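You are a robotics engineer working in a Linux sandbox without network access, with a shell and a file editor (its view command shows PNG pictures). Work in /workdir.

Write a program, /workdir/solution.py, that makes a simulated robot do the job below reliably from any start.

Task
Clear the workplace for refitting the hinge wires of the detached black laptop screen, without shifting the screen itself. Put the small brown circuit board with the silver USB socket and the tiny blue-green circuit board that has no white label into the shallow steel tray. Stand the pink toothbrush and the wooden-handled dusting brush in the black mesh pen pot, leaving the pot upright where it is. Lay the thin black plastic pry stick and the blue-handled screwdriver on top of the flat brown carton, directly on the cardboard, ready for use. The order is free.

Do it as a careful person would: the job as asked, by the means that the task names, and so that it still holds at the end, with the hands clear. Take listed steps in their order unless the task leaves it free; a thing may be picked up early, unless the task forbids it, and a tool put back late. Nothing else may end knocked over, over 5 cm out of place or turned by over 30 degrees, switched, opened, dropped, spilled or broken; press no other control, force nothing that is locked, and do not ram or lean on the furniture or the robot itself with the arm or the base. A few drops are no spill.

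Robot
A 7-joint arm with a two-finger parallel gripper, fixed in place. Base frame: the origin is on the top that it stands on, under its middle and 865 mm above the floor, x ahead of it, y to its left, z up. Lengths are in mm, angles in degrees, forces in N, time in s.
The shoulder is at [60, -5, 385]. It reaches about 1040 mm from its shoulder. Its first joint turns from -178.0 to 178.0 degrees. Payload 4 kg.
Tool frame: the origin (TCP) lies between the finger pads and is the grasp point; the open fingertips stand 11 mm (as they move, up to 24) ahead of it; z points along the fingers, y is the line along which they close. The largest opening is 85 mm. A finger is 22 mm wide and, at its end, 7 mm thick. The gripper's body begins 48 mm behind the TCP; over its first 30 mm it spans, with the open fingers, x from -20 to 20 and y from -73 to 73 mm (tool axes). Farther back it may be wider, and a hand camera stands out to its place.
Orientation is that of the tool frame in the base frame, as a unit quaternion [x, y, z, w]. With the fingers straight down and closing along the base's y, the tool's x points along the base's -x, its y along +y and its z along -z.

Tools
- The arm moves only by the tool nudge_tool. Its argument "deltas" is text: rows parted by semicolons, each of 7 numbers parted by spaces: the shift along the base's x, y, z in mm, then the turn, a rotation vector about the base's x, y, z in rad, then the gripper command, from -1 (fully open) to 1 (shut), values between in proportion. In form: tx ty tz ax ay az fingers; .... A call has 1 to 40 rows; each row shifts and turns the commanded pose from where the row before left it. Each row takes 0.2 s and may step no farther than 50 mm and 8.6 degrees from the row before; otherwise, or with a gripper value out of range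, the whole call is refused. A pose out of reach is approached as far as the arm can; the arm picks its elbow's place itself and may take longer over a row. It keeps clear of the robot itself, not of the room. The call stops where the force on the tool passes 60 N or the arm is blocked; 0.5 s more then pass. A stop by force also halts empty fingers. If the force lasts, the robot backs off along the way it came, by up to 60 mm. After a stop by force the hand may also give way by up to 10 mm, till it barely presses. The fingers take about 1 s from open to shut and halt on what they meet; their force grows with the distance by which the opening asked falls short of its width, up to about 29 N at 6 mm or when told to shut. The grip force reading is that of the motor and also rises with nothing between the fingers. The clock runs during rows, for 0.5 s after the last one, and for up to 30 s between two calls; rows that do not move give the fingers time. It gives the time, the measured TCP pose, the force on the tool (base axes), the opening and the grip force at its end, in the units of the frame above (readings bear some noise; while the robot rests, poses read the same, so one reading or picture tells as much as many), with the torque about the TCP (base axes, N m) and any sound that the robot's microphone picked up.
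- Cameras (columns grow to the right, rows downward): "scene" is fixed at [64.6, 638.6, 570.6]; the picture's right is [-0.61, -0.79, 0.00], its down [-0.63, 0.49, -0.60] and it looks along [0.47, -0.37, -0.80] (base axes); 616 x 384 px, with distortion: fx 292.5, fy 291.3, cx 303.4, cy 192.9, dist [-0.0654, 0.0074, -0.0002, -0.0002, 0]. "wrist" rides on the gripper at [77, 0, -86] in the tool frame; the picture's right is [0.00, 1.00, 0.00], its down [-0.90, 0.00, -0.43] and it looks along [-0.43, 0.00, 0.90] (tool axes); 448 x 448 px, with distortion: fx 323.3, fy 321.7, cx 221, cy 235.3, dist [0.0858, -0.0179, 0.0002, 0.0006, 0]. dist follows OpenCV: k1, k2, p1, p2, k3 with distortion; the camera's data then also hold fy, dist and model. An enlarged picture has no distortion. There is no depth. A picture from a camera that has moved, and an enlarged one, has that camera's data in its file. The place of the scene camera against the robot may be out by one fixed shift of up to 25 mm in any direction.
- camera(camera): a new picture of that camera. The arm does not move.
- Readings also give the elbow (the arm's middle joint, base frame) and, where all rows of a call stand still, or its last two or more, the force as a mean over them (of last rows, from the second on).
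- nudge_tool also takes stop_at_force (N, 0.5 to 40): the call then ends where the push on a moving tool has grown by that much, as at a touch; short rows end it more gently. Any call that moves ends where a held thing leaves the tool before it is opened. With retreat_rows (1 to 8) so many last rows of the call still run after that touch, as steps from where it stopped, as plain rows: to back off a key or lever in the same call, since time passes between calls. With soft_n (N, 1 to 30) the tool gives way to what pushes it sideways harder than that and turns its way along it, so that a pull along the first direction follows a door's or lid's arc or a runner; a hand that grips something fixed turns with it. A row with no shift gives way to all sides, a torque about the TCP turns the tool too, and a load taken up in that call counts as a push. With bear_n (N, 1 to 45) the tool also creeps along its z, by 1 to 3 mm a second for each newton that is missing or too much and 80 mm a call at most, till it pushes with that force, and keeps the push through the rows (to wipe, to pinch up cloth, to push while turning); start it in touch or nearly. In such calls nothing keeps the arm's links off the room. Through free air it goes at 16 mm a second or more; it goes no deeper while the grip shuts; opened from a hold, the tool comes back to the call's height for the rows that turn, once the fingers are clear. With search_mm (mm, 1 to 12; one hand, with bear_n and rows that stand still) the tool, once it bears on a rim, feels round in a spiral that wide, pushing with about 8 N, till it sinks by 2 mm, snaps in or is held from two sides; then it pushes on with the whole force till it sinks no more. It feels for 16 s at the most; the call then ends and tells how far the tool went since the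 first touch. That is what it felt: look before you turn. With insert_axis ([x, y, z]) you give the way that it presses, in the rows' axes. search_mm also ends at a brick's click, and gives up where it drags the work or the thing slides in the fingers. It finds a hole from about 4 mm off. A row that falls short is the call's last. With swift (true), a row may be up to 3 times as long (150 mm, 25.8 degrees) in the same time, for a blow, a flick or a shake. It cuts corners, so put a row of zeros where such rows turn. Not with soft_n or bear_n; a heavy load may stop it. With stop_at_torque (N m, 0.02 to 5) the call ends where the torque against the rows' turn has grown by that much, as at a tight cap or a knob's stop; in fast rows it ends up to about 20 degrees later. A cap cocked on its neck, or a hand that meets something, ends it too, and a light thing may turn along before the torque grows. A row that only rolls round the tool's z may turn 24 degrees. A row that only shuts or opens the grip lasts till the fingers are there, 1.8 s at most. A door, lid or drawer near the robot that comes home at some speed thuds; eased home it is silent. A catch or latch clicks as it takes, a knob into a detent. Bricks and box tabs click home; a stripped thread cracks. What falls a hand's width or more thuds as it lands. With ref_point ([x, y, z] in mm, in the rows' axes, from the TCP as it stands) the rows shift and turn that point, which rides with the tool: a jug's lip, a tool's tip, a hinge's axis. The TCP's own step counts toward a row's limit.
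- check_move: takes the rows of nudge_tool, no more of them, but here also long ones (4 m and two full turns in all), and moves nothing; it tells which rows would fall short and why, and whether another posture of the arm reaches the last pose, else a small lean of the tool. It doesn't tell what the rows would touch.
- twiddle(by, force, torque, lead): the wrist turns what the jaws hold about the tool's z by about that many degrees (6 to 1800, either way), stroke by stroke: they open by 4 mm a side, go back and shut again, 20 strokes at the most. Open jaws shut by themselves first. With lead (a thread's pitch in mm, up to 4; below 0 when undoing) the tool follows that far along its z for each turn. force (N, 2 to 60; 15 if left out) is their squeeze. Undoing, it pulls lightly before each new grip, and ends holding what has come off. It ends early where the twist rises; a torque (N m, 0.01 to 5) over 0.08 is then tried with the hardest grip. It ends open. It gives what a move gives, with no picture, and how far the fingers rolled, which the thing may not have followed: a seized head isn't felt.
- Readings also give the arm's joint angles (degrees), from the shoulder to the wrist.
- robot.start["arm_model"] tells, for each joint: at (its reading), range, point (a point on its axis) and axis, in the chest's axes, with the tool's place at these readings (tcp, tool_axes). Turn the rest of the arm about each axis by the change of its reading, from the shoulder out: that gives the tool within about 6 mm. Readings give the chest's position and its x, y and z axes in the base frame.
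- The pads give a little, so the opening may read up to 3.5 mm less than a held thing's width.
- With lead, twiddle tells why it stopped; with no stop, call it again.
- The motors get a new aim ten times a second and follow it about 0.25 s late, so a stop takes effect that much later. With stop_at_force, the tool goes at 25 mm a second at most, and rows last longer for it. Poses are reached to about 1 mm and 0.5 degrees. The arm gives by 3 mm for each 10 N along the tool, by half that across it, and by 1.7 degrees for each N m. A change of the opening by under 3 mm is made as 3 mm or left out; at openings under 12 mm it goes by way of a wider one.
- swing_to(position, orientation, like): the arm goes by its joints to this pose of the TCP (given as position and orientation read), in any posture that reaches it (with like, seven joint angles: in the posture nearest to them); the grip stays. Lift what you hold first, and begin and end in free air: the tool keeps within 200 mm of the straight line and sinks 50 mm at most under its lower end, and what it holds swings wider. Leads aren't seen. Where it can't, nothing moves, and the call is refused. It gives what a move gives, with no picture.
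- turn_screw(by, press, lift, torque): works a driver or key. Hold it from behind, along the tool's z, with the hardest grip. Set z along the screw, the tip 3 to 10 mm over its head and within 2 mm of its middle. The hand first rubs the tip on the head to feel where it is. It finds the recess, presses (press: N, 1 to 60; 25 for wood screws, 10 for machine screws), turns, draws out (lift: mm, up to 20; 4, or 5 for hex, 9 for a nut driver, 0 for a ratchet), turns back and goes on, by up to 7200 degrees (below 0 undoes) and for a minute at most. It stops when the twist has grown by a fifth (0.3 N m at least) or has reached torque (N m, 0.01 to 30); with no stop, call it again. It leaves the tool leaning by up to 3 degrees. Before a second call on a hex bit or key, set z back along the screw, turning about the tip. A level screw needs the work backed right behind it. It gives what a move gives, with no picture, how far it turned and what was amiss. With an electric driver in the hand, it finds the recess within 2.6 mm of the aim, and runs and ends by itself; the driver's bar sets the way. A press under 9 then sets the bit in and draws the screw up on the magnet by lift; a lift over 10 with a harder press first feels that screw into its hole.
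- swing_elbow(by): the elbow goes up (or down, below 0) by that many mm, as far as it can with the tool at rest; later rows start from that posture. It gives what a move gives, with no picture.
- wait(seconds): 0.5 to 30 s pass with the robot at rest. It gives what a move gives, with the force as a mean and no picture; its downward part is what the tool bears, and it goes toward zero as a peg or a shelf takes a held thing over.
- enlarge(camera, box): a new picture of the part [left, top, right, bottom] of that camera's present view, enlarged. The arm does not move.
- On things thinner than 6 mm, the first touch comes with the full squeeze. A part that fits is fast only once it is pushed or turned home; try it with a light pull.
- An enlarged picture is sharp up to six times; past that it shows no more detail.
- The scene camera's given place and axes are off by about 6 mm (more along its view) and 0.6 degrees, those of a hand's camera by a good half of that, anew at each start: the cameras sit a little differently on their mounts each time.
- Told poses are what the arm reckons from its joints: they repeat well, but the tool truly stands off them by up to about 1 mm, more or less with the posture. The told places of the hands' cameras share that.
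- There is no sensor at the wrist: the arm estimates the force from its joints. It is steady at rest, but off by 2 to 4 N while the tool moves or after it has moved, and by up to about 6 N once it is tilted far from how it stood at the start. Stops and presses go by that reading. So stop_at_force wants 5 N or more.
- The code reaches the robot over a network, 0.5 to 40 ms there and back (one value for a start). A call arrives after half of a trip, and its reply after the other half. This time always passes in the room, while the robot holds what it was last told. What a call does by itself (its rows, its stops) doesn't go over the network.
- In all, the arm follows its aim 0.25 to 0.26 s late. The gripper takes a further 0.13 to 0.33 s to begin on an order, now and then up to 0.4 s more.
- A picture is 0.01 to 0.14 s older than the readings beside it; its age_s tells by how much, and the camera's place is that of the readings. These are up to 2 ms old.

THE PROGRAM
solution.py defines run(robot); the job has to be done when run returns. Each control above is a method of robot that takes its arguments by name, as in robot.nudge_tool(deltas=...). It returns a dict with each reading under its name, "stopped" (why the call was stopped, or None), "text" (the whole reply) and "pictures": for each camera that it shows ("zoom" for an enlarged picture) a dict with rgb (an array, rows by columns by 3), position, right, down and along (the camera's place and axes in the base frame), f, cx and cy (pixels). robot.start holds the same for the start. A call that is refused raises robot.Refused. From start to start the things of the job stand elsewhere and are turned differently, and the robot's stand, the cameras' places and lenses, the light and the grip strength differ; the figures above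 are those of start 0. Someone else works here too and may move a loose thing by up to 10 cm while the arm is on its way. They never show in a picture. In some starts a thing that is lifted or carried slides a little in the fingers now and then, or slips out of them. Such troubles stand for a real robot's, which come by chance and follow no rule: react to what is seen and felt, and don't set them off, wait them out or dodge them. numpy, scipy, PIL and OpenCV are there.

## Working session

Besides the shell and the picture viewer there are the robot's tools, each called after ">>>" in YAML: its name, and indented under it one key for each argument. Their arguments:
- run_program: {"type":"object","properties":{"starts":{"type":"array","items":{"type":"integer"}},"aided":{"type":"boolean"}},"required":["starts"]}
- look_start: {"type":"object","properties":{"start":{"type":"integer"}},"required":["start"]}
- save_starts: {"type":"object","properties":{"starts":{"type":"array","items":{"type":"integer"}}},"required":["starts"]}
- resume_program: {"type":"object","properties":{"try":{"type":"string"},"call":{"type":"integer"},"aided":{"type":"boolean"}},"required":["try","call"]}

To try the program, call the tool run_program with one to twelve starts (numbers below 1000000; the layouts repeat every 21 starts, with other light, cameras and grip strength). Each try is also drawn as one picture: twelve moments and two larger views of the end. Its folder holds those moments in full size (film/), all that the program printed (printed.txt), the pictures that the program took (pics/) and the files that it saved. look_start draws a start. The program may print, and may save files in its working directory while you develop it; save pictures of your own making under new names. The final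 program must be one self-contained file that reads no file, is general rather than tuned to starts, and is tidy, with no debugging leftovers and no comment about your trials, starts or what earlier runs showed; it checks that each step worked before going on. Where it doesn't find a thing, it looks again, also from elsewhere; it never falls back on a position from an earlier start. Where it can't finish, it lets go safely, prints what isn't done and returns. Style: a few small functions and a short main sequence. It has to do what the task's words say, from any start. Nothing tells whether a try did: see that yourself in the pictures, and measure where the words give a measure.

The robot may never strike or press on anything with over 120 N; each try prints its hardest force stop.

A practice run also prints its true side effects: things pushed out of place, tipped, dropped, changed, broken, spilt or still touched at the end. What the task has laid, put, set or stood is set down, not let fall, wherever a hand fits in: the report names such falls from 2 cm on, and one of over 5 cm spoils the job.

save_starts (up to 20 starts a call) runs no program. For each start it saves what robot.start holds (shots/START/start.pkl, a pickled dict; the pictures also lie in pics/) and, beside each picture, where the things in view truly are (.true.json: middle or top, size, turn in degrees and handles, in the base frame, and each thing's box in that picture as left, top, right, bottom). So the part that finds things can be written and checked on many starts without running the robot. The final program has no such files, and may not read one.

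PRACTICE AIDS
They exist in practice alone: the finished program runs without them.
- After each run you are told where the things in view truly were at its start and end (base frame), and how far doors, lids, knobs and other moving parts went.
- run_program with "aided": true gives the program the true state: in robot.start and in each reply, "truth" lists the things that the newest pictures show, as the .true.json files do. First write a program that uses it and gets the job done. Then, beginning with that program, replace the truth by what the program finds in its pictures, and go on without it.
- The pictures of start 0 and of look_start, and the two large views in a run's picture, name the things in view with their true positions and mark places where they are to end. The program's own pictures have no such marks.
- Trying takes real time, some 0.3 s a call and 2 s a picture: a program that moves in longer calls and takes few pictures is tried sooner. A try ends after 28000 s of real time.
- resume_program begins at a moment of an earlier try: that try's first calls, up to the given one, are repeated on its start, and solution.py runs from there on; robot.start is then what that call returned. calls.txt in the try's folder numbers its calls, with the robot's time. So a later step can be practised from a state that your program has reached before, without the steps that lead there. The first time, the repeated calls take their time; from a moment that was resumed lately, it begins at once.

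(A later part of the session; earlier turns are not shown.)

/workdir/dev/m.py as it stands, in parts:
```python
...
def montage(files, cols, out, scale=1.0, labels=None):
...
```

>>> run_program:
  starts: [0,2]
  aided: true

```text
start 0: the program ran to its end; ended at 221 s after 191 calls; force stops 0; side effects: none; picture: runs/012_start0/film.png
truly, at the start (base frame, mm): brown USB socket board middle [655.0, 418.0, -61.0], turned 3.0 degrees; screw tray top [223.0, 615.0, -121.0], turned -50.0 degrees; small green circuit board middle [366.0, 432.0, -69.0], turned 176.0 degrees; steel screw tray middle [223.0, 615.0, -118.0], turned -50.0 degrees; pink toothbrush middle [430.0, 323.0, -63.0], turned 89.0 degrees; pen pot middle [313.0, 797.0, -75.0], turned 0.0 degrees; dusting brush middle [477.0, 262.0, -64.0], turned 82.0 degrees; plastic pry stick middle [429.0, 625.0, -123.0], turned 91.0 degrees; flat carton middle [508.0, 348.0, -98.0], turned 0.0 degrees; small cross screwdriver middle [396.0, 622.0, -119.0], turned 94.0 degrees; foam can cap middle [307.0, 276.0, 157.0], turned 84.0 degrees; foam cleaner can middle [307.0, 276.0, 40.0], turned 84.0 degrees; screen panel middle [652.0, 305.0, -66.0], turned 0.0 degrees; detached screen housing middle [652.0, 305.0, -66.0], turned 0.0 degrees; near hinge arm middle [748.0, 179.0, -61.0], turned to 0.0 degrees (shut 0.0, open 120.0); short curled black aerial wire middle [750.0, 240.0, -62.0]
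truly, at the end (base frame, mm): brown USB socket board middle [210.0, 630.0, -118.0], turned 39.0 degrees; screw tray top [223.0, 616.0, -121.0], turned -50.0 degrees; small green circuit board middle [238.0, 598.0, -119.0], turned -140.0 degrees; steel screw tray middle [223.0, 616.0, -118.0], turned -50.0 degrees; pink toothbrush middle [297.0, 820.0, -36.0], turned 73.0 degrees; pen pot middle [313.0, 797.0, -75.0], turned 0.0 degrees; dusting brush middle [320.0, 818.0, -36.0], turned 72.0 degrees; plastic pry stick middle [413.0, 473.0, -68.0], turned 0.0 degrees; flat carton middle [509.0, 349.0, -98.0], turned 0.0 degrees; small cross screwdriver middle [399.0, 433.0, -65.0], turned 0.0 degrees; foam cleaner can middle [307.0, 276.0, 40.0], turned 84.0 degrees; foam can cap middle [307.0, 276.0, 157.0], turned 84.0 degrees; rubber bumper middle [378.0, 328.0, -69.0], turned -13.0 degrees; steel bracket middle [307.0, 360.0, -69.0], turned 65.0 degrees; curved tweezers middle [492.0, 397.0, -69.0], turned -30.0 degrees; curved tweezers leg middle [491.0, 397.0, -66.0], turned to -0.0 degrees (shut 0.0, open 3.0)
truly, parts that move: near hinge arm turns from 0 (shut) to 120 (open) degrees: 0 at the start, 0 to 0 on the way, 0 at the end; curved tweezers leg turns from 0 (shut) to 3 (open) degrees: -0 at the start, -0 to -0 on the way, -0 at the end; straight tweezers leg turns from 0 (shut) to 3 (open) degrees: -0 at the start, -0 to -0 on the way, -0 at the end; far hinge arm turns from 0 (shut) to 120 (open) degrees: 0 at the start, 0 to 0 on the way, 0 at the end; far hinge inner screw turns from 0 (shut) to 720 (open) degrees: 0 at the start, 0 to 0 on the way, 0 at the end; far hinge outer screw turns from 0 (shut) to 720 (open) degrees: 0 at the start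, 0 to 0 on the way, 0 at the end
183.5 [410, 473, 7, 0, 6, 0] e0.6 w 14.7 0.0 q [69, 66, 25, 79, -31, 37, -34]  
grip 185.2 [410, 473, 7, 0, 6, 0] e0.0 w 85.1 0.0 q [69, 66, 25, 79, -31, 37, -34]  
   travel margin 40 z 7
move 188.2 [393, 447, 81, 53, 26, 0] e0.5 w 85.1 0.1 q [52, 49, -1, 111, -6, -6, 7]  
===== driver 0
grip 188.9 [394, 447, 81, 53, 26, 0] e0.0 w 85.1 0.1 q [52, 49, -1, 111, -6, -6, 7]  
   travel margin 39 z 81
move 191.0 [484, 329, 210, 39, 25, 0] e0.5 w 85.1 0.0 q [38, 31, 1, 112, -6, 10, 7]  
   travel margin 98 z 210
move 194.5 [381, 594, 50, 62, 26, 0] e0.7 w 85.1 0.0 q [61, 60, 0, 85, -5, 8, 4]  
grip 196.1 [381, 594, 50, 62, 26, 0] e0.0 w 24.3 0.0 q [61, 60, 0, 85, -5, 8, 4]  
  grip ((-18, 0, 0), 6, 0)
   travel margin 34 z 50
move 198.8 [397, 601, -66, 94, 6, 0] e0.7 w 24.3 0.0 q [56, 83, -7, 46, 6, 46, 33]  
move 200.3 [397, 602, -86, 94, 6, 0] e0.6 w 24.3 0.0 q [56, 85, -7, 43, 5, 46, 33]  
move 202.3 [397, 601, -100, 94, 6, 0] e5.4 w 24.3 0.1 q [56, 87, -7, 42, 6, 46, 33] stopped in row 7: the force on the tool changed  
  touch 0.4
move 203.1 [397, 601, -99, 94, 6, 0] e0.1 w 24.3 0.1 q [56, 87, -7, 42, 6, 46, 33]  
grip 204.6 [397, 601, -99, 94, 6, 0] e0.0 w 10.2 29.2 q [56, 87, -8, 42, 5, 45, 33]  
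move 205.7 [398, 601, -85, 94, 6, 0] e0.4 w 10.2 29.0 q [56, 85, -7, 43, 6, 46, 33]   rel [19. -0. 23.] yaw -0 tilt 1
move 206.7 [397, 602, -60, 94, 6, 0] e0.4 w 10.2 28.9 q [56, 82, -7, 47, 6, 45, 32]   rel [19.  0. 23.] yaw 0 tilt 1
   travel margin 28 z -15
move 210.2 [378, 434, 29, 0, 6, 0] e1.1 w 10.2 28.6 q [66, 59, 17, 91, -20, 28, -40]   rel [19.  0. 23.] yaw -0 tilt 0
move 211.2 [378, 433, -20, 0, 6, 0] e0.4 w 10.2 28.8 q [65, 64, 15, 89, -21, 24, -39]   rel [19.  1. 23.] yaw 0 tilt 1
move 212.0 [377, 433, -35, 0, 6, 0] e0.5 w 10.2 28.4 q [66, 66, 15, 89, -21, 23, -40]   rel [19.  0. 23.] yaw 0 tilt 1
move 213.5 [378, 433, -44, 0, 6, 0] e6.0 w 10.2 28.9 q [65, 67, 14, 88, -22, 22, -40] stopped in row 5: the force on the tool changed   rel [19.  0. 23.] yaw 0 tilt 1
  touch 1.0
move 214.2 [378, 433, -43, 0, 6, 0] e0.3 w 10.2 28.8 q [65, 67, 15, 88, -22, 22, -40]   rel [19. -0. 23.] yaw 0 tilt 1
grip 215.3 [378, 433, -43, 0, 6, 0] e0.0 w 19.2 0.0 q [65, 67, 15, 88, -22, 22, -40]  
move 216.5 [377, 433, 7, 0, 6, 0] e0.7 w 19.2 0.0 q [66, 61, 16, 91, -20, 26, -40]  
grip 218.2 [377, 433, 7, 0, 6, 0] e0.0 w 85.1 0.0 q [66, 61, 16, 91, -20, 26, -40]  
   travel margin 6 z 7
move 220.9 [380, 407, 84, 52, 25, 0] e0.6 w 85.1 0.0 q [53, 47, 2, 118, 7, -10, -7]

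start 2: the program crashed; ended at 166 s after 145 calls; force stops 0; side effects: none; picture: runs/012_start2/film.png
truly, at the start (base frame, mm): brown USB socket board middle [802.0, -173.0, -61.0], turned -32.0 degrees; screw tray top [708.0, 302.0, -121.0], turned -178.0 degrees; small green circuit board middle [695.0, 126.0, -69.0], turned -174.0 degrees; steel screw tray middle [708.0, 302.0, -118.0], turned -178.0 degrees; pink toothbrush middle [603.0, -5.0, -63.0], turned 44.0 degrees; pen pot middle [855.0, 413.0, -75.0], turned -45.0 degrees; dusting brush middle [593.0, -81.0, -64.0], turned 37.0 degrees; plastic pry stick middle [798.0, 191.0, -123.0], turned -126.0 degrees; flat carton middle [677.0, -42.0, -98.0], turned -45.0 degrees; small cross screwdriver middle [638.0, 380.0, -119.0], turned 58.0 degrees; foam can cap middle [483.0, 49.0, 157.0], turned 39.0 degrees; foam cleaner can middle [483.0, 49.0, 40.0], turned 39.0 degrees; near hinge arm middle [726.0, -332.0, -61.0], turned to 0.0 degrees (shut 0.0, open 120.0); short curled black aerial wire middle [770.0, -290.0, -62.0]; screen panel middle [747.0, -174.0, -66.0], turned -45.0 degrees; long black aerial wire middle [752.0, -342.0, -75.0]
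truly, at the end (base frame, mm): brown USB socket board middle [728.0, 303.0, -118.0], turned 2.0 degrees; screw tray top [709.0, 303.0, -121.0], turned -178.0 degrees; small green circuit board middle [685.0, 301.0, -119.0], turned -177.0 degrees; steel screw tray middle [709.0, 303.0, -118.0], turned -178.0 degrees; pink toothbrush middle [860.0, 441.0, -35.0], turned 26.0 degrees; pen pot middle [856.0, 413.0, -75.0], turned -45.0 degrees; dusting brush middle [875.0, 423.0, -36.0], turned 28.0 degrees; flat carton middle [677.0, -42.0, -98.0], turned -45.0 degrees; small cross screwdriver middle [638.0, 380.0, -119.0], turned 58.0 degrees; spare solid state drive middle [813.0, 361.0, -124.0], turned -42.0 degrees; spare memory module middle [771.0, 389.0, -124.0], turned -45.0 degrees; insulating tape middle [926.0, 346.0, -115.0], turned -45.0 degrees; wireless card middle [728.0, 417.0, -124.0], turned -39.0 degrees; magnifying glass middle [969.0, 559.0, -116.0], turned -37.0 degrees; small star screwdriver middle [774.0, 255.0, -119.0], turned 43.0 degrees; marker cap middle [1054.0, 599.0, -116.0], turned 33.0 degrees
truly, parts that move: near hinge arm turns from 0 (shut) to 120 (open) degrees: 0 at the start, 0 to 0 on the way, 0 at the end; curved tweezers leg turns from 0 (shut) to 3 (open) degrees: -0 at the start, -0 to -0 on the way, -0 at the end; straight tweezers leg turns from 0 (shut) to 3 (open) degrees: -0 at the start, -0 to -0 on the way, -0 at the end; far hinge arm turns from 0 (shut) to 120 (open) degrees: 0 at the start, 0 to 0 on the way, 0 at the end; far hinge inner screw turns from 0 (shut) to 720 (open) degrees: 0 at the start, 0 to 0 on the way, 0 at the end; far hinge outer screw turns from 0 (shut) to 720 (open) degrees: 0 at the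 start, 0 to 0 on the way, 0 at the end
.  16.] yaw -2 tilt 3
move 155.1 [628, 20, -7, 44, 0, 0] e0.9 w 12.9 39.1 q [-6, 67, -15, 77, 23, 38, 25]   rel [-35.  -0.  17.] yaw -2 tilt 3
   travel margin 0 z -7
move 158.7 [852, 411, 119, 29, 80, -1] e1.1 w 12.9 38.6 q [18, 85, -19, 63, 5, -46, 17]   rel [-35.  -1.  17.] yaw -8 tilt 79
move 161.4 [845, 432, 16, 29, 78, -1] e1.0 w 12.9 38.8 q [21, 97, -18, 49, 6, -43, 15]   rel [-35.  -1.  17.] yaw -7 tilt 77
move 163.6 [850, 432, 3, 28, 79, 0] e8.7 w 12.9 38.7 q [22, 100, -18, 45, 6, -43, 14]   rel [-35.  -1.  16.] yaw -6 tilt 75
TROUBLE tooth short None
grip 165.1 [850, 432, 3, 28, 79, 0] e0.0 w 30.3 0.1 q [22, 100, -18, 45, 6, -43, 14]   MOVED pink toothbrush [857.0, 437.0, -35.0]->[860.0, 441.0, -35.0] yaw 22.0->26.0 tilt 72
move 166.2 [847, 431, 55, 28, 78, -1] e8.1 w 30.3 0.1 q [21, 92, -18, 55, 4, -44, 17]  
Traceback (most recent call last):
  File "solution.py", line 185, in job
    pot=locate(arm,'pen pot',330); pick(arm,kind,attempt); stand(arm,pot,key=='tooth'); arm.fingers(85); locate(arm,'pen pot',330)
                                                           ~~~~~^^^^^^^^^^^^^^^^^^^^^^
  File "solution.py", line 159, in stand
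    arm.move(end,step=3,stop_at_force=6); print('  touch %.1f'%(arm.pose[2]-end[2]-7))
    ~~~~~~~~^^^^^^^^^^^^^^^^^^^^^^^^^^^^
  File "solution.py", line 58, in move
    if np.abs(s.pose-part[-1]).max()>8: raise Trouble('short %s'%s.reply['stopped'])
                                        ^^^^^^^^^^^^^^^^^^^^^^^^^^^^^^^^^^^^^^^^^^^^
<run_path>.Trouble: short None

During handling of the above exception, another exception occurred:

Traceback (most recent call last):
  File "solution.py", line 163, in run
    try: job(robot)
         ~~~^^^^^^^
  File "solution.py", line 191, in job
    print('TROUBLE',key,e); arm.held=None; arm.fingers(kind.opening); arm.move(raised(arm.pose,60)); arm.robot.wait(seconds=1); arm.picture('after'); t=arm.T[kind.name]; print('  now',t)
                                                                      ~~~~~~~~^^^^^^^^^^^^^^^^^^^^^
  File "solution.py", line 58, in move
    if np.abs(s.pose-part[-1]).max()>8: raise Trouble('short %s'%s.reply['stopped'])
                                        ^^^^^^^^^^^^^^^^^^^^^^^^^^^^^^^^^^^^^^^^^^^^
<run_path>.Trouble: short None
```

```bash
cd /workdir; for R in $(ls -d runs/* | tail -2); do echo $R; grep -E '=====|TROUBLE|MOVED|  grip|touch|now' $R/printed.txt | sed 's/q \[[^]]*\]//' | cut -c1-220; done
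```

```text
runs/012_start0
===== usb 0
  grip ((-9.3, -5.5, 0), 12, 0)
  touch 0.2
  touch 1.5
===== teal 0
  grip ((0, 0, 180), 12, 0)
  touch 0.2
  touch 0.7
===== brush 0
  grip ((48, 0, 0), -12, 0)
  touch -0.4
  touch 3.5
grip 115.9 [321, 824, 28, 72, 56, 0] e0.0 w 66.6 0.1    MOVED dusting brush [321.0, 819.0, -27.0]->[321.0, 818.0, -36.0] yaw 72.0->71.0 tilt 55
===== tooth 0
  grip ((36, 0, 0), 0, 0)
  touch 0.0
  touch 3.6
grip 148.0 [295, 806, 4, 71, 79, 1] e0.0 w 30.4 0.1    MOVED pink toothbrush [297.0, 815.0, -34.0]->[297.0, 820.0, -36.0] yaw 70.0->73.0 tilt 70
===== pry 0
  grip ((0, 0, 0), 6, 0)
  touch 0.5
  touch 1.4
===== driver 0
  grip ((-18, 0, 0), 6, 0)
  touch 0.4
  touch 1.0
runs/012_start2
===== usb 0
  grip ((-9.3, -5.5, 0), 12, 0)
  touch -0.7
  touch 0.4
===== teal 0
  grip ((0, 0, 180), 12, 0)
  touch -0.6
grip 69.9 [698, 127, -44, 6, 12, 0] e0.0 w 10.4 0.1  stopped in row 1: the held thing left the tool;   MOVED small green circuit board [695.0, 126.0, -69.0]->[697.0, 116.0, -69.0] yaw -174.0->-168.0 tilt 0
TROUBLE teal missed
  now {'name': 'small green circuit board', 'centre': [697.0, 115.0, -69.0], 'size': [30.0, 14.0, 3.0], 'yaw': -168.0, 'tilt': 0, 'foot_top_z': [-70.0, -67.0]}
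===== teal 1
  grip ((0, 0, 180), 12, 0)
  touch -0.4
  touch -0.2
===== brush 0
  grip ((48, 0, 0), -12, 0)
  touch -1.1
  touch 3.8
grip 131.5 [881, 427, 28, 28, 56, 0] e0.0 w 66.2 0.1    MOVED dusting brush [877.0, 425.0, -27.0]->[875.0, 423.0, -36.0] yaw 27.0->26.0 tilt 55
===== tooth 0
  grip ((36, 0, 0), 0, 0)
  touch -0.6
TROUBLE tooth short None
grip 165.1 [850, 432, 3, 28, 79, 0] e0.0 w 30.3 0.1    MOVED pink toothbrush [857.0, 437.0, -35.0]->[860.0, 441.0, -35.0] yaw 22.0->26.0 tilt 72
    arm.move(end,step=3,stop_at_force=6); print('  touch %.1f'%(arm.pose[2]-end[2]-7))
    print('TROUBLE',key,e); arm.held=None; arm.fingers(kind.opening); arm.move(raised(arm.pose,60)); arm.robot.wait(seconds=1); arm.picture('after'); t=arm.T[kind.name]; print('  now',t)
```

```bash
cd /workdir; ls; ls dev runs; wc -l dev/*.py solution.py
```

```text
dev
pics
runs
shots
solution.py
start0
dev:
a.py
aided_main.py
base.py
m.py
o1.png
o2.png

runs:
003_start7
004_start7
005_start7
006_start7
007_start7
008_start2
009_start3
010_start2
010_start7
011_start7
012_start0
012_start2
   16 dev/a.py
  191 dev/aided_main.py
   43 dev/base.py
   13 dev/m.py
  191 solution.py
  454 total
```

```bash
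cd /workdir; cat dev/aided_main.py
```

```text
import itertools, pickle
from collections import namedtuple
import cv2
import numpy as np
from scipy.spatial.transform import Rotation

DESK, CARTON, SCREEN, TRAY = -125.0, -70.0, -64.0, -121.0
SHOULDER = np.array([60.0, -5.0, 385.0])
CAMERA = np.array([77.0, 0.0, -86.0])
Spot = namedtuple("Spot", "xy yaw z score")
Kind = namedtuple("Kind", "name size grips width opening squeeze pitch bite")
Held = namedtuple("Held", "kind grip pitch roll")
K = dict(
 usb=Kind('brown USB socket board',(32,28,7),[(-9.3,-5.5,t) for t in (0,180,90,270)],13.5,30,0,12,5),
 teal=Kind('small green circuit board',(30,14,3),[(0,0,0),(0,0,180)],12.9,24,11,12,1),
 brush=Kind('dusting brush',(199,51,13),[(48,0,0)],46.5,66,0,0,13),
 tooth=Kind('pink toothbrush',(175,20,15),[(36,0,0)],12.3,30,0,0,13),
 pry=Kind('plastic pry stick',(150,6,5),[(x,0,t) for x in (0,-20,20,-40,35) for t in (0,180)],6,20,0,6,5),
 driver=Kind('small cross screwdriver',(125,11,11),[(x,0,t) for x in (-18,-32,-5) for t in (0,180)],10.5,25,0,6,10))
class Trouble(Exception): pass
def wrap(a): return (a+180)%360-180
def unit(a): return np.stack([np.cos(np.radians(a)),np.sin(np.radians(a))],-1)
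def azimuth(p): return np.degrees(np.arctan2(p[...,1]-SHOULDER[1],p[...,0]-SHOULDER[0]))
def turned(v,a): 
    v=np.asarray(v,float); return v[...,:1]*unit(a)+v[...,1:2]*unit(a+90)
def rotation(pose): return Rotation.from_euler("ZYX",np.asarray(pose)[...,3:]*[1,-1,1]+[0,0,180],degrees=True)
def fingertip(w): return float(np.interp(w,[0,20,30,42,55,70,85],[24,23.9,23.3,22,19.9,17,12]))
def pose_with(point, where, heading, pitch, roll=0):
    pose=np.array([0,0,0,heading,pitch,roll],float)
    pose[:3]=where-rotation(pose).apply(point)
    pose[3]=azimuth(pose)+wrap(heading-azimuth(pose))
    return pose
def raised(pose,dz): return pose+[0,0,dz,0,0,0]
def line(a,b,step=40):
    d=b-a; n=int(max(1,np.ceil(np.linalg.norm(d[:3])/step),np.ceil(np.abs(d[3:]).sum()/8)))
    return np.linspace(a,b,n+1)
def box_distance(xy,spot,half):
    q=np.abs(turned(xy-spot.xy,-spot.yaw))-half
    return np.linalg.norm(np.maximum(q,0),axis=-1)+np.minimum(q.max(-1),0)

class Arm:
    def __init__(s,robot):
        s.robot,s.grip,s.held=robot,-1.0,None
        s.pose=np.array([*robot.start['position'],0,0,0],float); s.pose[3]=azimuth(s.pose)+robot.start['joint angles'][6]
        s.read(robot.start,s.pose[3]); s.posts={}; s.carton=None
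    def read(s,reply,heading):
        h,p,r=Rotation.from_quat(reply['orientation']).as_euler('ZYX',degrees=True)
        s.pose=np.array([*reply['position'],heading+wrap(h-heading),-p,wrap(r-180)]); s.width=reply['gripper_width']; s.reply=reply
    def move(s,*poses,step=40,**stop):
        path=np.vstack([s.pose]+[line(a,b,step)[1:] for a,b in zip((s.pose,)+poses,poses)])
        while len(path)>1:
            part,path=path[:41],path[40:]
            R=rotation(part); rows=np.c_[np.diff(part[:,:3],axis=0),(R[1:]*R[:-1].inv()).as_rotvec(),np.full(len(part)-1,s.grip)]
            s.read(s.robot.nudge_tool(deltas=';'.join(' '.join('%.4f'%v for v in r) for r in rows),**stop),part[-1,3])
            log(s,'move',part[-1])
            if s.held and s.width<s.held.kind.width*0.8-1.5+(2.5 if s.held.kind.squeeze else 0): raise Trouble('slipped')
            if s.reply['stopped'] and stop: return True
            if np.abs(s.pose-part[-1]).max()>8: raise Trouble('short %s'%s.reply['stopped'])
    def fingers(s,w):
        s.grip=float(np.clip(1-w/42.7,-1,1)); s.read(s.robot.nudge_tool(deltas='0 0 0 0 0 0 %.4f'%s.grip),s.pose[3]); log(s,'grip',s.pose)
    def balls(s,w,load):
        b=[(0,y*(w/2+10),0,12) for y in (-1,1)]+[(0,y*max(42,w/2+8),-48,25) for y in (-1,1)]+[(55,y*28,-160,28) for y in (-1,1)]
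        b+=[(0,0,z,45) for z in range(-110,-340,-45)]+[(80,0,-95,28)]
        if load: b+=[(*q,s.held.kind.size[1]/3) for q in in_hand(s.held,np.linspace(-.5,.5,7)*s.held.kind.size[0])]
        return np.array(b,float)
    def margins(s,poses,w,load=False):
        poses=np.atleast_2d(poses); b=s.balls(w,load); R=rotation(poses).as_matrix()
        q=poses[:,None,:3]+np.einsum('nij,kj->nki',R,b[:,:3]); xy,z=q[...,:2],q[...,2]
        flat=z-DESK
        if s.carton: flat=np.minimum(flat,np.hypot(np.maximum(box_distance(xy,s.carton,(220,160)),0),np.maximum(z-CARTON,0)))
        gap=flat+8
        for c,r,top in s.posts.values(): gap=np.minimum(gap,np.hypot(np.maximum(np.linalg.norm(xy-c,axis=-1)-r,0),np.maximum(z-top,0)))
        reach=np.linalg.norm(poses[:,:3]-309.5*R[:,:,2]-SHOULDER,axis=1)
        return np.min([(gap-b[:,3]).min(1),740-reach,reach-270,170-np.abs(poses[:,3]-azimuth(poses))],axis=0)
    def choose(s,poses,costs,w,rise=0):
        poses=np.array(poses); m=np.minimum(s.margins(poses,w),s.margins(raised(poses,rise),w))
        k=np.argmin(np.array(costs)+np.maximum(18-m,0)**2)
        if m[k]<6: raise Trouble('out of reach %.0f'%m[k])
        return k
    def travel(s,goal):
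        routes=[]; side=np.r_[turned(unit(azimuth((goal+s.pose)/2)),0),0,0,0,0]
        for z in (-15,30,80,130,180,230,280,330):
            a,b=(raised(p,max(z-p[2],0)) for p in (s.pose,goal))
            for out in (0,100):
                route=[a,(a+b)/2+out*side,b,goal] if out else [a,b,goal]
                path=np.vstack([line(p,q,20) for p,q in zip([s.pose]+route,route)])
                m=s.margins(path,s.width,bool(s.held)); routes.append((m.min()-min(m[0],m[-1],22),route))
        best=max(r[0] for r in routes)
        route=next(r for m,r in routes if m>=min(best,0)-2)
        print('   travel margin %.0f z %.0f'%(best,route[0][2]))
        s.move(*route)
    def picture(s,tag,box=(0,0,448,448)):
        r=s.robot.enlarge(camera='wrist',box=list(box)); p=dict(r['pictures']['zoom'])
        p.update(pose=s.pose.copy(),width=s.width,tag=tag,truth=r.get('truth'),held=s.held and s.held.kind.name); s.T.update({t['name']:t for t in r['truth']})
        p['rgb']=cv2.imencode('.png',p['rgb'])[1]; PICS.append(p); return p
PICS=[]
def log(s,what,goal):
    T={t['name']:t for t in s.reply['truth']}; r=s.reply; extra=''
    for n,t in T.items():
        o=s.T.get(n)
        if o and 'yaw' in t and 'centre' in t and (not s.held or n!=s.held.kind.name) and np.linalg.norm(np.subtract(t['centre'],o['centre']))>3.5: extra+=' MOVED %s %s->%s yaw %s->%s tilt %s'%(n,o['centre'],t['centre'],o['yaw'],t['yaw'],t['tilt'])
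    s.T.update(T)
    if s.held:
        t=T[s.held.kind.name]; extra+=' rel %s yaw %.0f tilt %s'%(rotation(s.pose).inv().apply(t['centre']-s.pose[:3]).round(0),wrap(t['yaw']-s.pose[3]),t['tilt'])
    print(what,r['t'],s.pose.round(0).astype(int).tolist(),'e%.1f'%np.abs(s.pose-goal).max(),'w',s.width,r['finger_force'],'q',[int(q) for q in r['joint angles']],(r['stopped'] or '')[:48],extra)
def grip_pose(held,spot,w):
    x,y,turn=held.grip; h=spot.yaw+turn; sg=np.sign(held.pitch)
    off=min(11,held.kind.bite/2/max(np.tan(np.radians(abs(held.pitch))),1e-3))
    xy=spot.xy+turned([x,y],spot.yaw)-sg*off*unit(h)
    return pose_with([-11*sg,0,fingertip(w)],[*xy,spot.z+(w/2+7)*abs(np.sin(np.radians(held.roll)))],h,held.pitch,held.roll)
def in_hand(held,xs):
    pose=grip_pose(held,Spot(np.zeros(2),0,0,0),held.kind.width)
    return rotation(pose).inv().apply([[x,0,held.kind.size[2]/2] for x in xs]-pose[:3])
def see(arm,name,tag):
    arm.picture(tag+':'+name); t=arm.T[name]
    z=t['foot_top_z'][0]; z=min((DESK,CARTON,SCREEN,TRAY),key=lambda v:abs(v-z))
    if name=='dusting brush' or name=='pink toothbrush': z=CARTON if z>-90 else DESK
    return Spot(np.array(t['centre'][:2]),t['yaw'],z,1)
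def look_at(arm,xy,z,dist):
    a=azimuth(xy); opts=[(d,h,p) for d in (dist,dist+60,dist+130) for h in (0,-40,40) for p in np.arange(5.5,56,5)]
    poses=[pose_with(CAMERA+d*np.array([-.43,0,.9]),[*xy,z],a+h,p) for d,h,p in opts]
    arm.travel(poses[arm.choose(poses,[(d-dist)/4+abs(h)/4+abs(p-25.5) for d,h,p in opts],arm.width)])
def locate(arm,name,dist=260):
    t=arm.T[name]; look_at(arm,np.array(t['centre'][:2]),t['centre'][2],dist); return see(arm,name,'look')
def plan_grip(arm,kind,spot,attempt):
    opts=[Held(kind,g,p,r) for g in kind.grips for p in range(-24,43,6) if kind.bite>2 or abs(p)>8 for r in ((0,) if kind.bite<5 else (0,-8,8,-16,16))]
    poses=[grip_pose(o,spot,kind.opening) for o in opts]
    costs=[abs(o.pitch-kind.pitch)*(1 if o.pitch>=0 else .7)+abs(o.roll)*5+abs(p[3]-azimuth(p))/15+np.hypot(*np.subtract(o.grip,kind.grips[0])[:2])/4 for o,p in zip(opts,poses)]
    k=arm.choose(poses,costs,kind.opening,35); return opts[k],poses[k]
def pick(arm,kind,attempt):
    spot=locate(arm,kind.name,200 if kind.size[0]<50 else 280); arm.fingers(kind.opening)
    for _ in range(5):
        held,pose=plan_grip(arm,kind,spot,attempt); print('  grip',held[1:])
        arm.travel(raised(pose,35)); new=see(arm,kind.name,'hover')
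        if np.linalg.norm(new.xy-spot.xy)<3:
            arm.move(raised(pose,14)); new=see(arm,kind.name,'low')
            if np.linalg.norm(new.xy-spot.xy)<3: break
            arm.move(raised(pose,35))
        spot=new
    arm.move(raised(pose,-5),step=3,stop_at_force=5); print('  touch %.1f'%(arm.pose[2]-pose[2]))
    if not kind.squeeze: arm.move(raised(arm.pose,0.7+fingertip(kind.width)-fingertip(kind.opening)))
    see(arm,kind.name,'touch'); arm.fingers(kind.squeeze)
    if abs(arm.width-kind.width)>(0.6 if kind.squeeze else 3): raise Trouble('missed')
    arm.held=held; arm.move(raised(pose,15),step=5); arm.move(raised(pose,40),step=15); arm.picture('held:'+kind.name)
def lay(arm,spots,dest):
    held=arm.held; w=held.kind.width+9
    opts=[(held._replace(pitch=held.pitch+d),s,c+abs(d)*4) for s,c in spots for d in (0,6,-6,12,-12)]
    poses=[grip_pose(o,s,w) for o,s,c in opts]
    pose=poses[arm.choose(poses,[c+abs(p[3]-azimuth(p))/15 for (o,s,c),p in zip(opts,poses)],w,50)]
    arm.travel(raised(pose,75)); see(arm,dest,'carry'); arm.move(raised(pose,25)); see(arm,dest,'carrylow')
    arm.move(raised(pose,10)); arm.move(raised(pose,-5),step=3,stop_at_force=5); print('  touch %.1f'%(arm.pose[2]-pose[2]))
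    arm.move(raised(arm.pose,0.7)); arm.held=None; arm.fingers(w); arm.move(raised(arm.pose,50),step=20)
def stand(arm,pot,second):
    held=arm.held; foot=in_hand(held,[-held.kind.size[0]/2])[0]; h=azimuth(pot.xy)
    def at(u,v,z,lean): return pose_with(foot,[*(pot.xy+turned([u,v],h)),z],h,held.pitch+90-lean)
    arm.travel(at(-10,0,-5,10)); arm.picture('overpot:'+held.kind.name); r=arm.robot.camera(camera='scene')
    if second: arm.move(at(-12,6,-55,10),at(-10,21,-75,10),at(-10,21,-108,12),step=12); end=at(-10,21,-130,12)
    else: arm.move(at(-10,0,-50,10),at(-16,0,-108,22),step=12); end=at(-16,0,-130,22)
    arm.move(end,step=3,stop_at_force=6); print('  touch %.1f'%(arm.pose[2]-end[2]-7))
    arm.held=None; arm.fingers(held.kind.opening); back=arm.pose.copy(); back[:3]-=rotation(back).apply([-20,0,70]); arm.move(back,step=15); arm.picture('stood:'+held.kind.name)
    arm.move(raised(back,60)); arm.posts['top']=(pot.xy+turned([55,0],h),40,60)
def run(robot):
    try: job(robot)
    finally: pickle.dump(PICS,open('pics.pkl','wb'))
def job(robot):
    arm=Arm(robot); arm.T={t['name']:t for t in robot.start['truth']}
    arm.move(raised(arm.pose,max(0,300-arm.pose[2])))
    sweep=[-30,-3,24,51,78]
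    for a in sweep if azimuth(arm.pose)<24 else sweep[::-1]:
        arm.move(pose_with(CAMERA,[*(SHOULDER[:2]+590*unit(a)),530],a,25.5)); arm.picture('survey')
    t=arm.T['flat carton']; arm.carton=Spot(np.array(t['centre'][:2]),t['yaw'],CARTON,1)
    arm.posts['can']=(np.array(arm.T['foam cleaner can']['centre'][:2]),30,175); arm.posts['pot']=(np.array(arm.T['pen pot']['centre'][:2]),42,-24)
    locate(arm,'foam can cap',260)
    look_at(arm,arm.carton.xy+turned([-80,90],arm.carton.yaw),CARTON,260); arm.picture('calib0'); arm.fingers(0); arm.picture('calib1'); arm.fingers(85)
    for key in K:
        kind=K[key]
        for attempt in range(3):
            print('=====',key,attempt)
            try:
                arm.fingers(85)
                if key in ('usb','teal'):
                    locate(arm,'steel screw tray'); pick(arm,kind,attempt); t=arm.T['steel screw tray']; c=np.array(t['centre'][:2])+unit(t['yaw'])*(-20 if key=='usb' else 22)
                    lay(arm,[(Spot(c,t['yaw']+d,TRAY,1),0 if d%90==0 else 10) for d in range(0,360,30)],'steel screw tray'); arm.fingers(85); locate(arm,'steel screw tray')
                elif key in ('brush','tooth'):
                    pot=locate(arm,'pen pot',330); pick(arm,kind,attempt); stand(arm,pot,key=='tooth'); arm.fingers(85); locate(arm,'pen pot',330)
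                else:
                    locate(arm,'flat carton',420); pick(arm,kind,attempt); c=arm.carton
                    lay(arm,[(Spot(c.xy+turned([-95,125] if key=='pry' else [-110,85],c.yaw),c.yaw+d,CARTON,1),0) for d in (0,180)],'flat carton'); arm.fingers(85); locate(arm,kind.name)
                break
            except Trouble as e:
                print('TROUBLE',key,e); arm.held=None; arm.fingers(kind.opening); arm.move(raised(arm.pose,60)); arm.robot.wait(seconds=1); arm.picture('after'); t=arm.T[kind.name]; print('  now',t)
```

```bash
cd /workdir; cat dev/m.py; ls runs/012_start2; tail -30 runs/012_start2/printed.txt | cut -c1-260
```

```text
import sys, cv2, numpy as np
def montage(files, cols, out, scale=1.0, labels=None):
    ims=[cv2.imread(f) if isinstance(f,str) else f for f in files]
    ims=[cv2.resize(i,None,fx=scale,fy=scale,interpolation=cv2.INTER_CUBIC if scale>1 else cv2.INTER_AREA) for i in ims]
    h=max(i.shape[0] for i in ims); w=max(i.shape[1] for i in ims)
    rows=(len(ims)+cols-1)//cols
    M=np.zeros((rows*h,cols*w,3),np.uint8)
    for k,i in enumerate(ims):
        if labels: cv2.putText(i,str(labels[k]),(4,16),0,0.55,(0,255,255),1)
        M[k//cols*h:k//cols*h+i.shape[0],k%cols*w:k%cols*w+i.shape[1]]=i
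    cv2.imwrite(out,M)
if __name__=='__main__':
    montage(sys.argv[4:],int(sys.argv[2]),sys.argv[1],float(sys.argv[3]),[f.split('/')[-1][:-4] for f in sys.argv[4:]])
calls.txt
film
film.png
pics
pics.pkl
printed.txt
solution.py
move 166.2 [847, 431, 55, 28, 78, -1] e8.1 w 30.3 0.1 q [21, 92, -18, 55, 4, -44, 17]  
Traceback (most recent call last):
  File "solution.py", line 185, in job
    pot=locate(arm,'pen pot',330); pick(arm,kind,attempt); stand(arm,pot,key=='tooth'); arm.fingers(85); locate(arm,'pen pot',330)
                                                           ~~~~~^^^^^^^^^^^^^^^^^^^^^^
  File "solution.py", line 159, in stand
    arm.move(end,step=3,stop_at_force=6); print('  touch %.1f'%(arm.pose[2]-end[2]-7))
    ~~~~~~~~^^^^^^^^^^^^^^^^^^^^^^^^^^^^
  File "solution.py", line 58, in move
    if np.abs(s.pose-part[-1]).max()>8: raise Trouble('short %s'%s.reply['stopped'])
                                        ^^^^^^^^^^^^^^^^^^^^^^^^^^^^^^^^^^^^^^^^^^^^
<run_path>.Trouble: short None

During handling of the above exception, another exception occurred:

Traceback (most recent call last):
  File "solution.py", line 163, in run
    try: job(robot)
         ~~~^^^^^^^
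  File "solution.py", line 191, in job
    print('TROUBLE',key,e); arm.held=None; arm.fingers(kind.opening); arm.move(raised(arm.pose,60)); arm.robot.wait(seconds=1); arm.picture('after'); t=arm.T[kind.name]; print('  now',t)
                                                                      ~~~~~~~~^^^^^^^^^^^^^^^^^^^^^
  File "solution.py", line 58, in move
    if np.abs(s.pose-part[-1]).max()>8: raise Trouble('short %s'%s.reply['stopped'])
                                        ^^^^^^^^^^^^^^^^^^^^^^^^^^^^^^^^^^^^^^^^^^^^
<run_path>.Trouble: short None
```

View /workdir/start0/pics/000_scene.png

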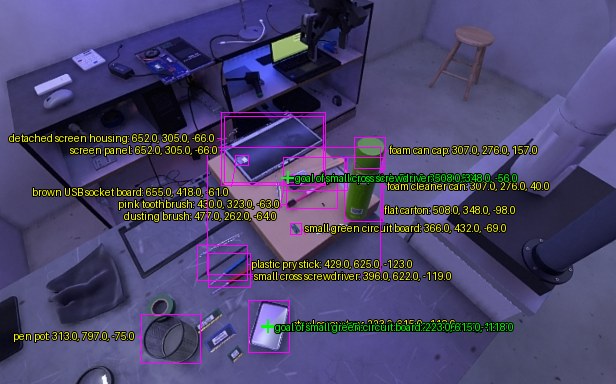

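```bash
cd /workdir; grep -n -B2 -A40 "===== tooth" runs/012_start2/printed.txt | cut -c1-220 | head -60; tail -12 runs/012_start2/calls.txt | cut -c1-400
```

```text
114-   travel margin 27 z 143
115-move 137.8 [811, 390, 140, 28, 31, 0] e0.3 w 85.1 0.0 q [25, 70, -5, 41, 7, 37, -3]  
116:===== tooth 0
117-grip 139.4 [811, 390, 140, 28, 31, 0] e0.0 w 85.1 0.1 q [25, 70, -5, 41, 7, 37, -3]  
118-   travel margin 27 z 140
119-move 140.5 [810, 389, 140, 28, 31, 0] e0.7 w 85.1 0.0 q [25, 70, -5, 41, 7, 37, -3]  
120-   travel margin 0 z 140
121-move 143.9 [586, -6, 108, 0, 20, 0] e0.5 w 85.1 0.1 q [-2, 44, -1, 112, 6, 3, -5]  
122-grip 145.4 [586, -5, 108, 0, 20, 0] e0.0 w 29.6 0.1 q [-1, 44, -1, 112, 6, 3, -5]  
123-  grip ((36, 0, 0), 0, 0)
124-   travel margin 0 z 108
125-move 148.0 [629, 21, -12, 44, 0, 0] e1.3 w 29.6 0.0 q [-6, 68, -15, 77, 23, 38, 25]  
126-move 148.7 [629, 20, -32, 44, 0, 0] e0.5 w 29.6 0.0 q [-6, 70, -14, 76, 23, 36, 25]  
127-move 150.8 [629, 19, -47, 44, 0, 0] e4.4 w 29.6 0.1 q [-6, 71, -14, 76, 24, 35, 25] stopped in row 7: the force on the tool changed  
128-  touch -0.6
129-move 151.5 [629, 19, -46, 44, 0, 0] e0.3 w 29.6 0.0 q [-6, 71, -14, 76, 24, 35, 25]  
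130-grip 152.9 [629, 19, -46, 44, 0, 0] e0.0 w 12.9 39.2 q [-6, 71, -14, 76, 24, 35, 25]  
131-move 154.0 [629, 21, -31, 44, 0, 0] e0.9 w 12.9 38.9 q [-5, 69, -14, 77, 23, 35, 24]   rel [-35.  -1.  16.] yaw -2 tilt 3
132-move 155.1 [628, 20, -7, 44, 0, 0] e0.9 w 12.9 39.1 q [-6, 67, -15, 77, 23, 38, 25]   rel [-35.  -0.  17.] yaw -2 tilt 3
133-   travel margin 0 z -7
134-move 158.7 [852, 411, 119, 29, 80, -1] e1.1 w 12.9 38.6 q [18, 85, -19, 63, 5, -46, 17]   rel [-35.  -1.  17.] yaw -8 tilt 79
135-move 161.4 [845, 432, 16, 29, 78, -1] e1.0 w 12.9 38.8 q [21, 97, -18, 49, 6, -43, 15]   rel [-35.  -1.  17.] yaw -7 tilt 77
136-move 163.6 [850, 432, 3, 28, 79, 0] e8.7 w 12.9 38.7 q [22, 100, -18, 45, 6, -43, 14]   rel [-35.  -1.  16.] yaw -6 tilt 75
137-TROUBLE tooth short None
138-grip 165.1 [850, 432, 3, 28, 79, 0] e0.0 w 30.3 0.1 q [22, 100, -18, 45, 6, -43, 14]   MOVED pink toothbrush [857.0, 437.0, -35.0]->[860.0, 441.0, -35.0] yaw 22.0->26.0 tilt 72
139-move 166.2 [847, 431, 55, 28, 78, -1] e8.1 w 30.3 0.1 q [21, 92, -18, 55, 4, -44, 17]  
140-Traceback (most recent call last):
141-  File "solution.py", line 185, in job
142-    pot=locate(arm,'pen pot',330); pick(arm,kind,attempt); stand(arm,pot,key=='tooth'); arm.fingers(85); locate(arm,'pen pot',330)
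143-                                                           ~~~~~^^^^^^^^^^^^^^^^^^^^^^
144-  File "solution.py", line 159, in stand
145-    arm.move(end,step=3,stop_at_force=6); print('  touch %.1f'%(arm.pose[2]-end[2]-7))
146-    ~~~~~~~~^^^^^^^^^^^^^^^^^^^^^^^^^^^^
147-  File "solution.py", line 58, in move
148-    if np.abs(s.pose-part[-1]).max()>8: raise Trouble('short %s'%s.reply['stopped'])
149-                                        ^^^^^^^^^^^^^^^^^^^^^^^^^^^^^^^^^^^^^^^^^^^^
150-<run_path>.Trouble: short None
151-
152-During handling of the above exception, another exception occurred:
153-
154-Traceback (most recent call last):
155-  File "<frozen runpy>", line 203, in _run_module_as_main
156-  File "<frozen runpy>", line 88, in _run_code
134 151.6 s enlarge
135 152.9 s nudge_tool
136 154.0 s nudge_tool
137 155.1 s nudge_tool
138 155.1 s enlarge
139 158.7 s nudge_tool
140 158.7 s enlarge
141 158.7 s camera
142 161.4 s nudge_tool
143 163.6 s nudge_tool
144 165.1 s nudge_tool
145 166.2 s nudge_tool
```

```bash
cd /workdir; cat > dev/show.py <<'E'
import sys,pickle,cv2,numpy as np
sys.path.insert(0,'/workdir/dev')
from m import montage
P=pickle.load(open(sys.argv[1]+'/pics.pkl','rb'))
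pat=sys.argv[2] if len(sys.argv)>2 else ''
import re
sel=[(i,p) for i,p in enumerate(P) if re.search(pat,p['tag'])]
ims=[cv2.imdecode(p['rgb'],1)[...,::-1].copy() for i,p in sel]
montage(ims,int(sys.argv[3]) if len(sys.argv)>3 else 5,'dev/o1.png',float(sys.argv[4]) if len(sys.argv)>4 else 0.7,['%d %s'%(i,p['tag'][:26]) for i,p in sel])
print(len(P),len(sel))
E
python3 dev/show.py runs/012_start0 'survey|calib|look' 5 0.85
```

```text
62 26
```

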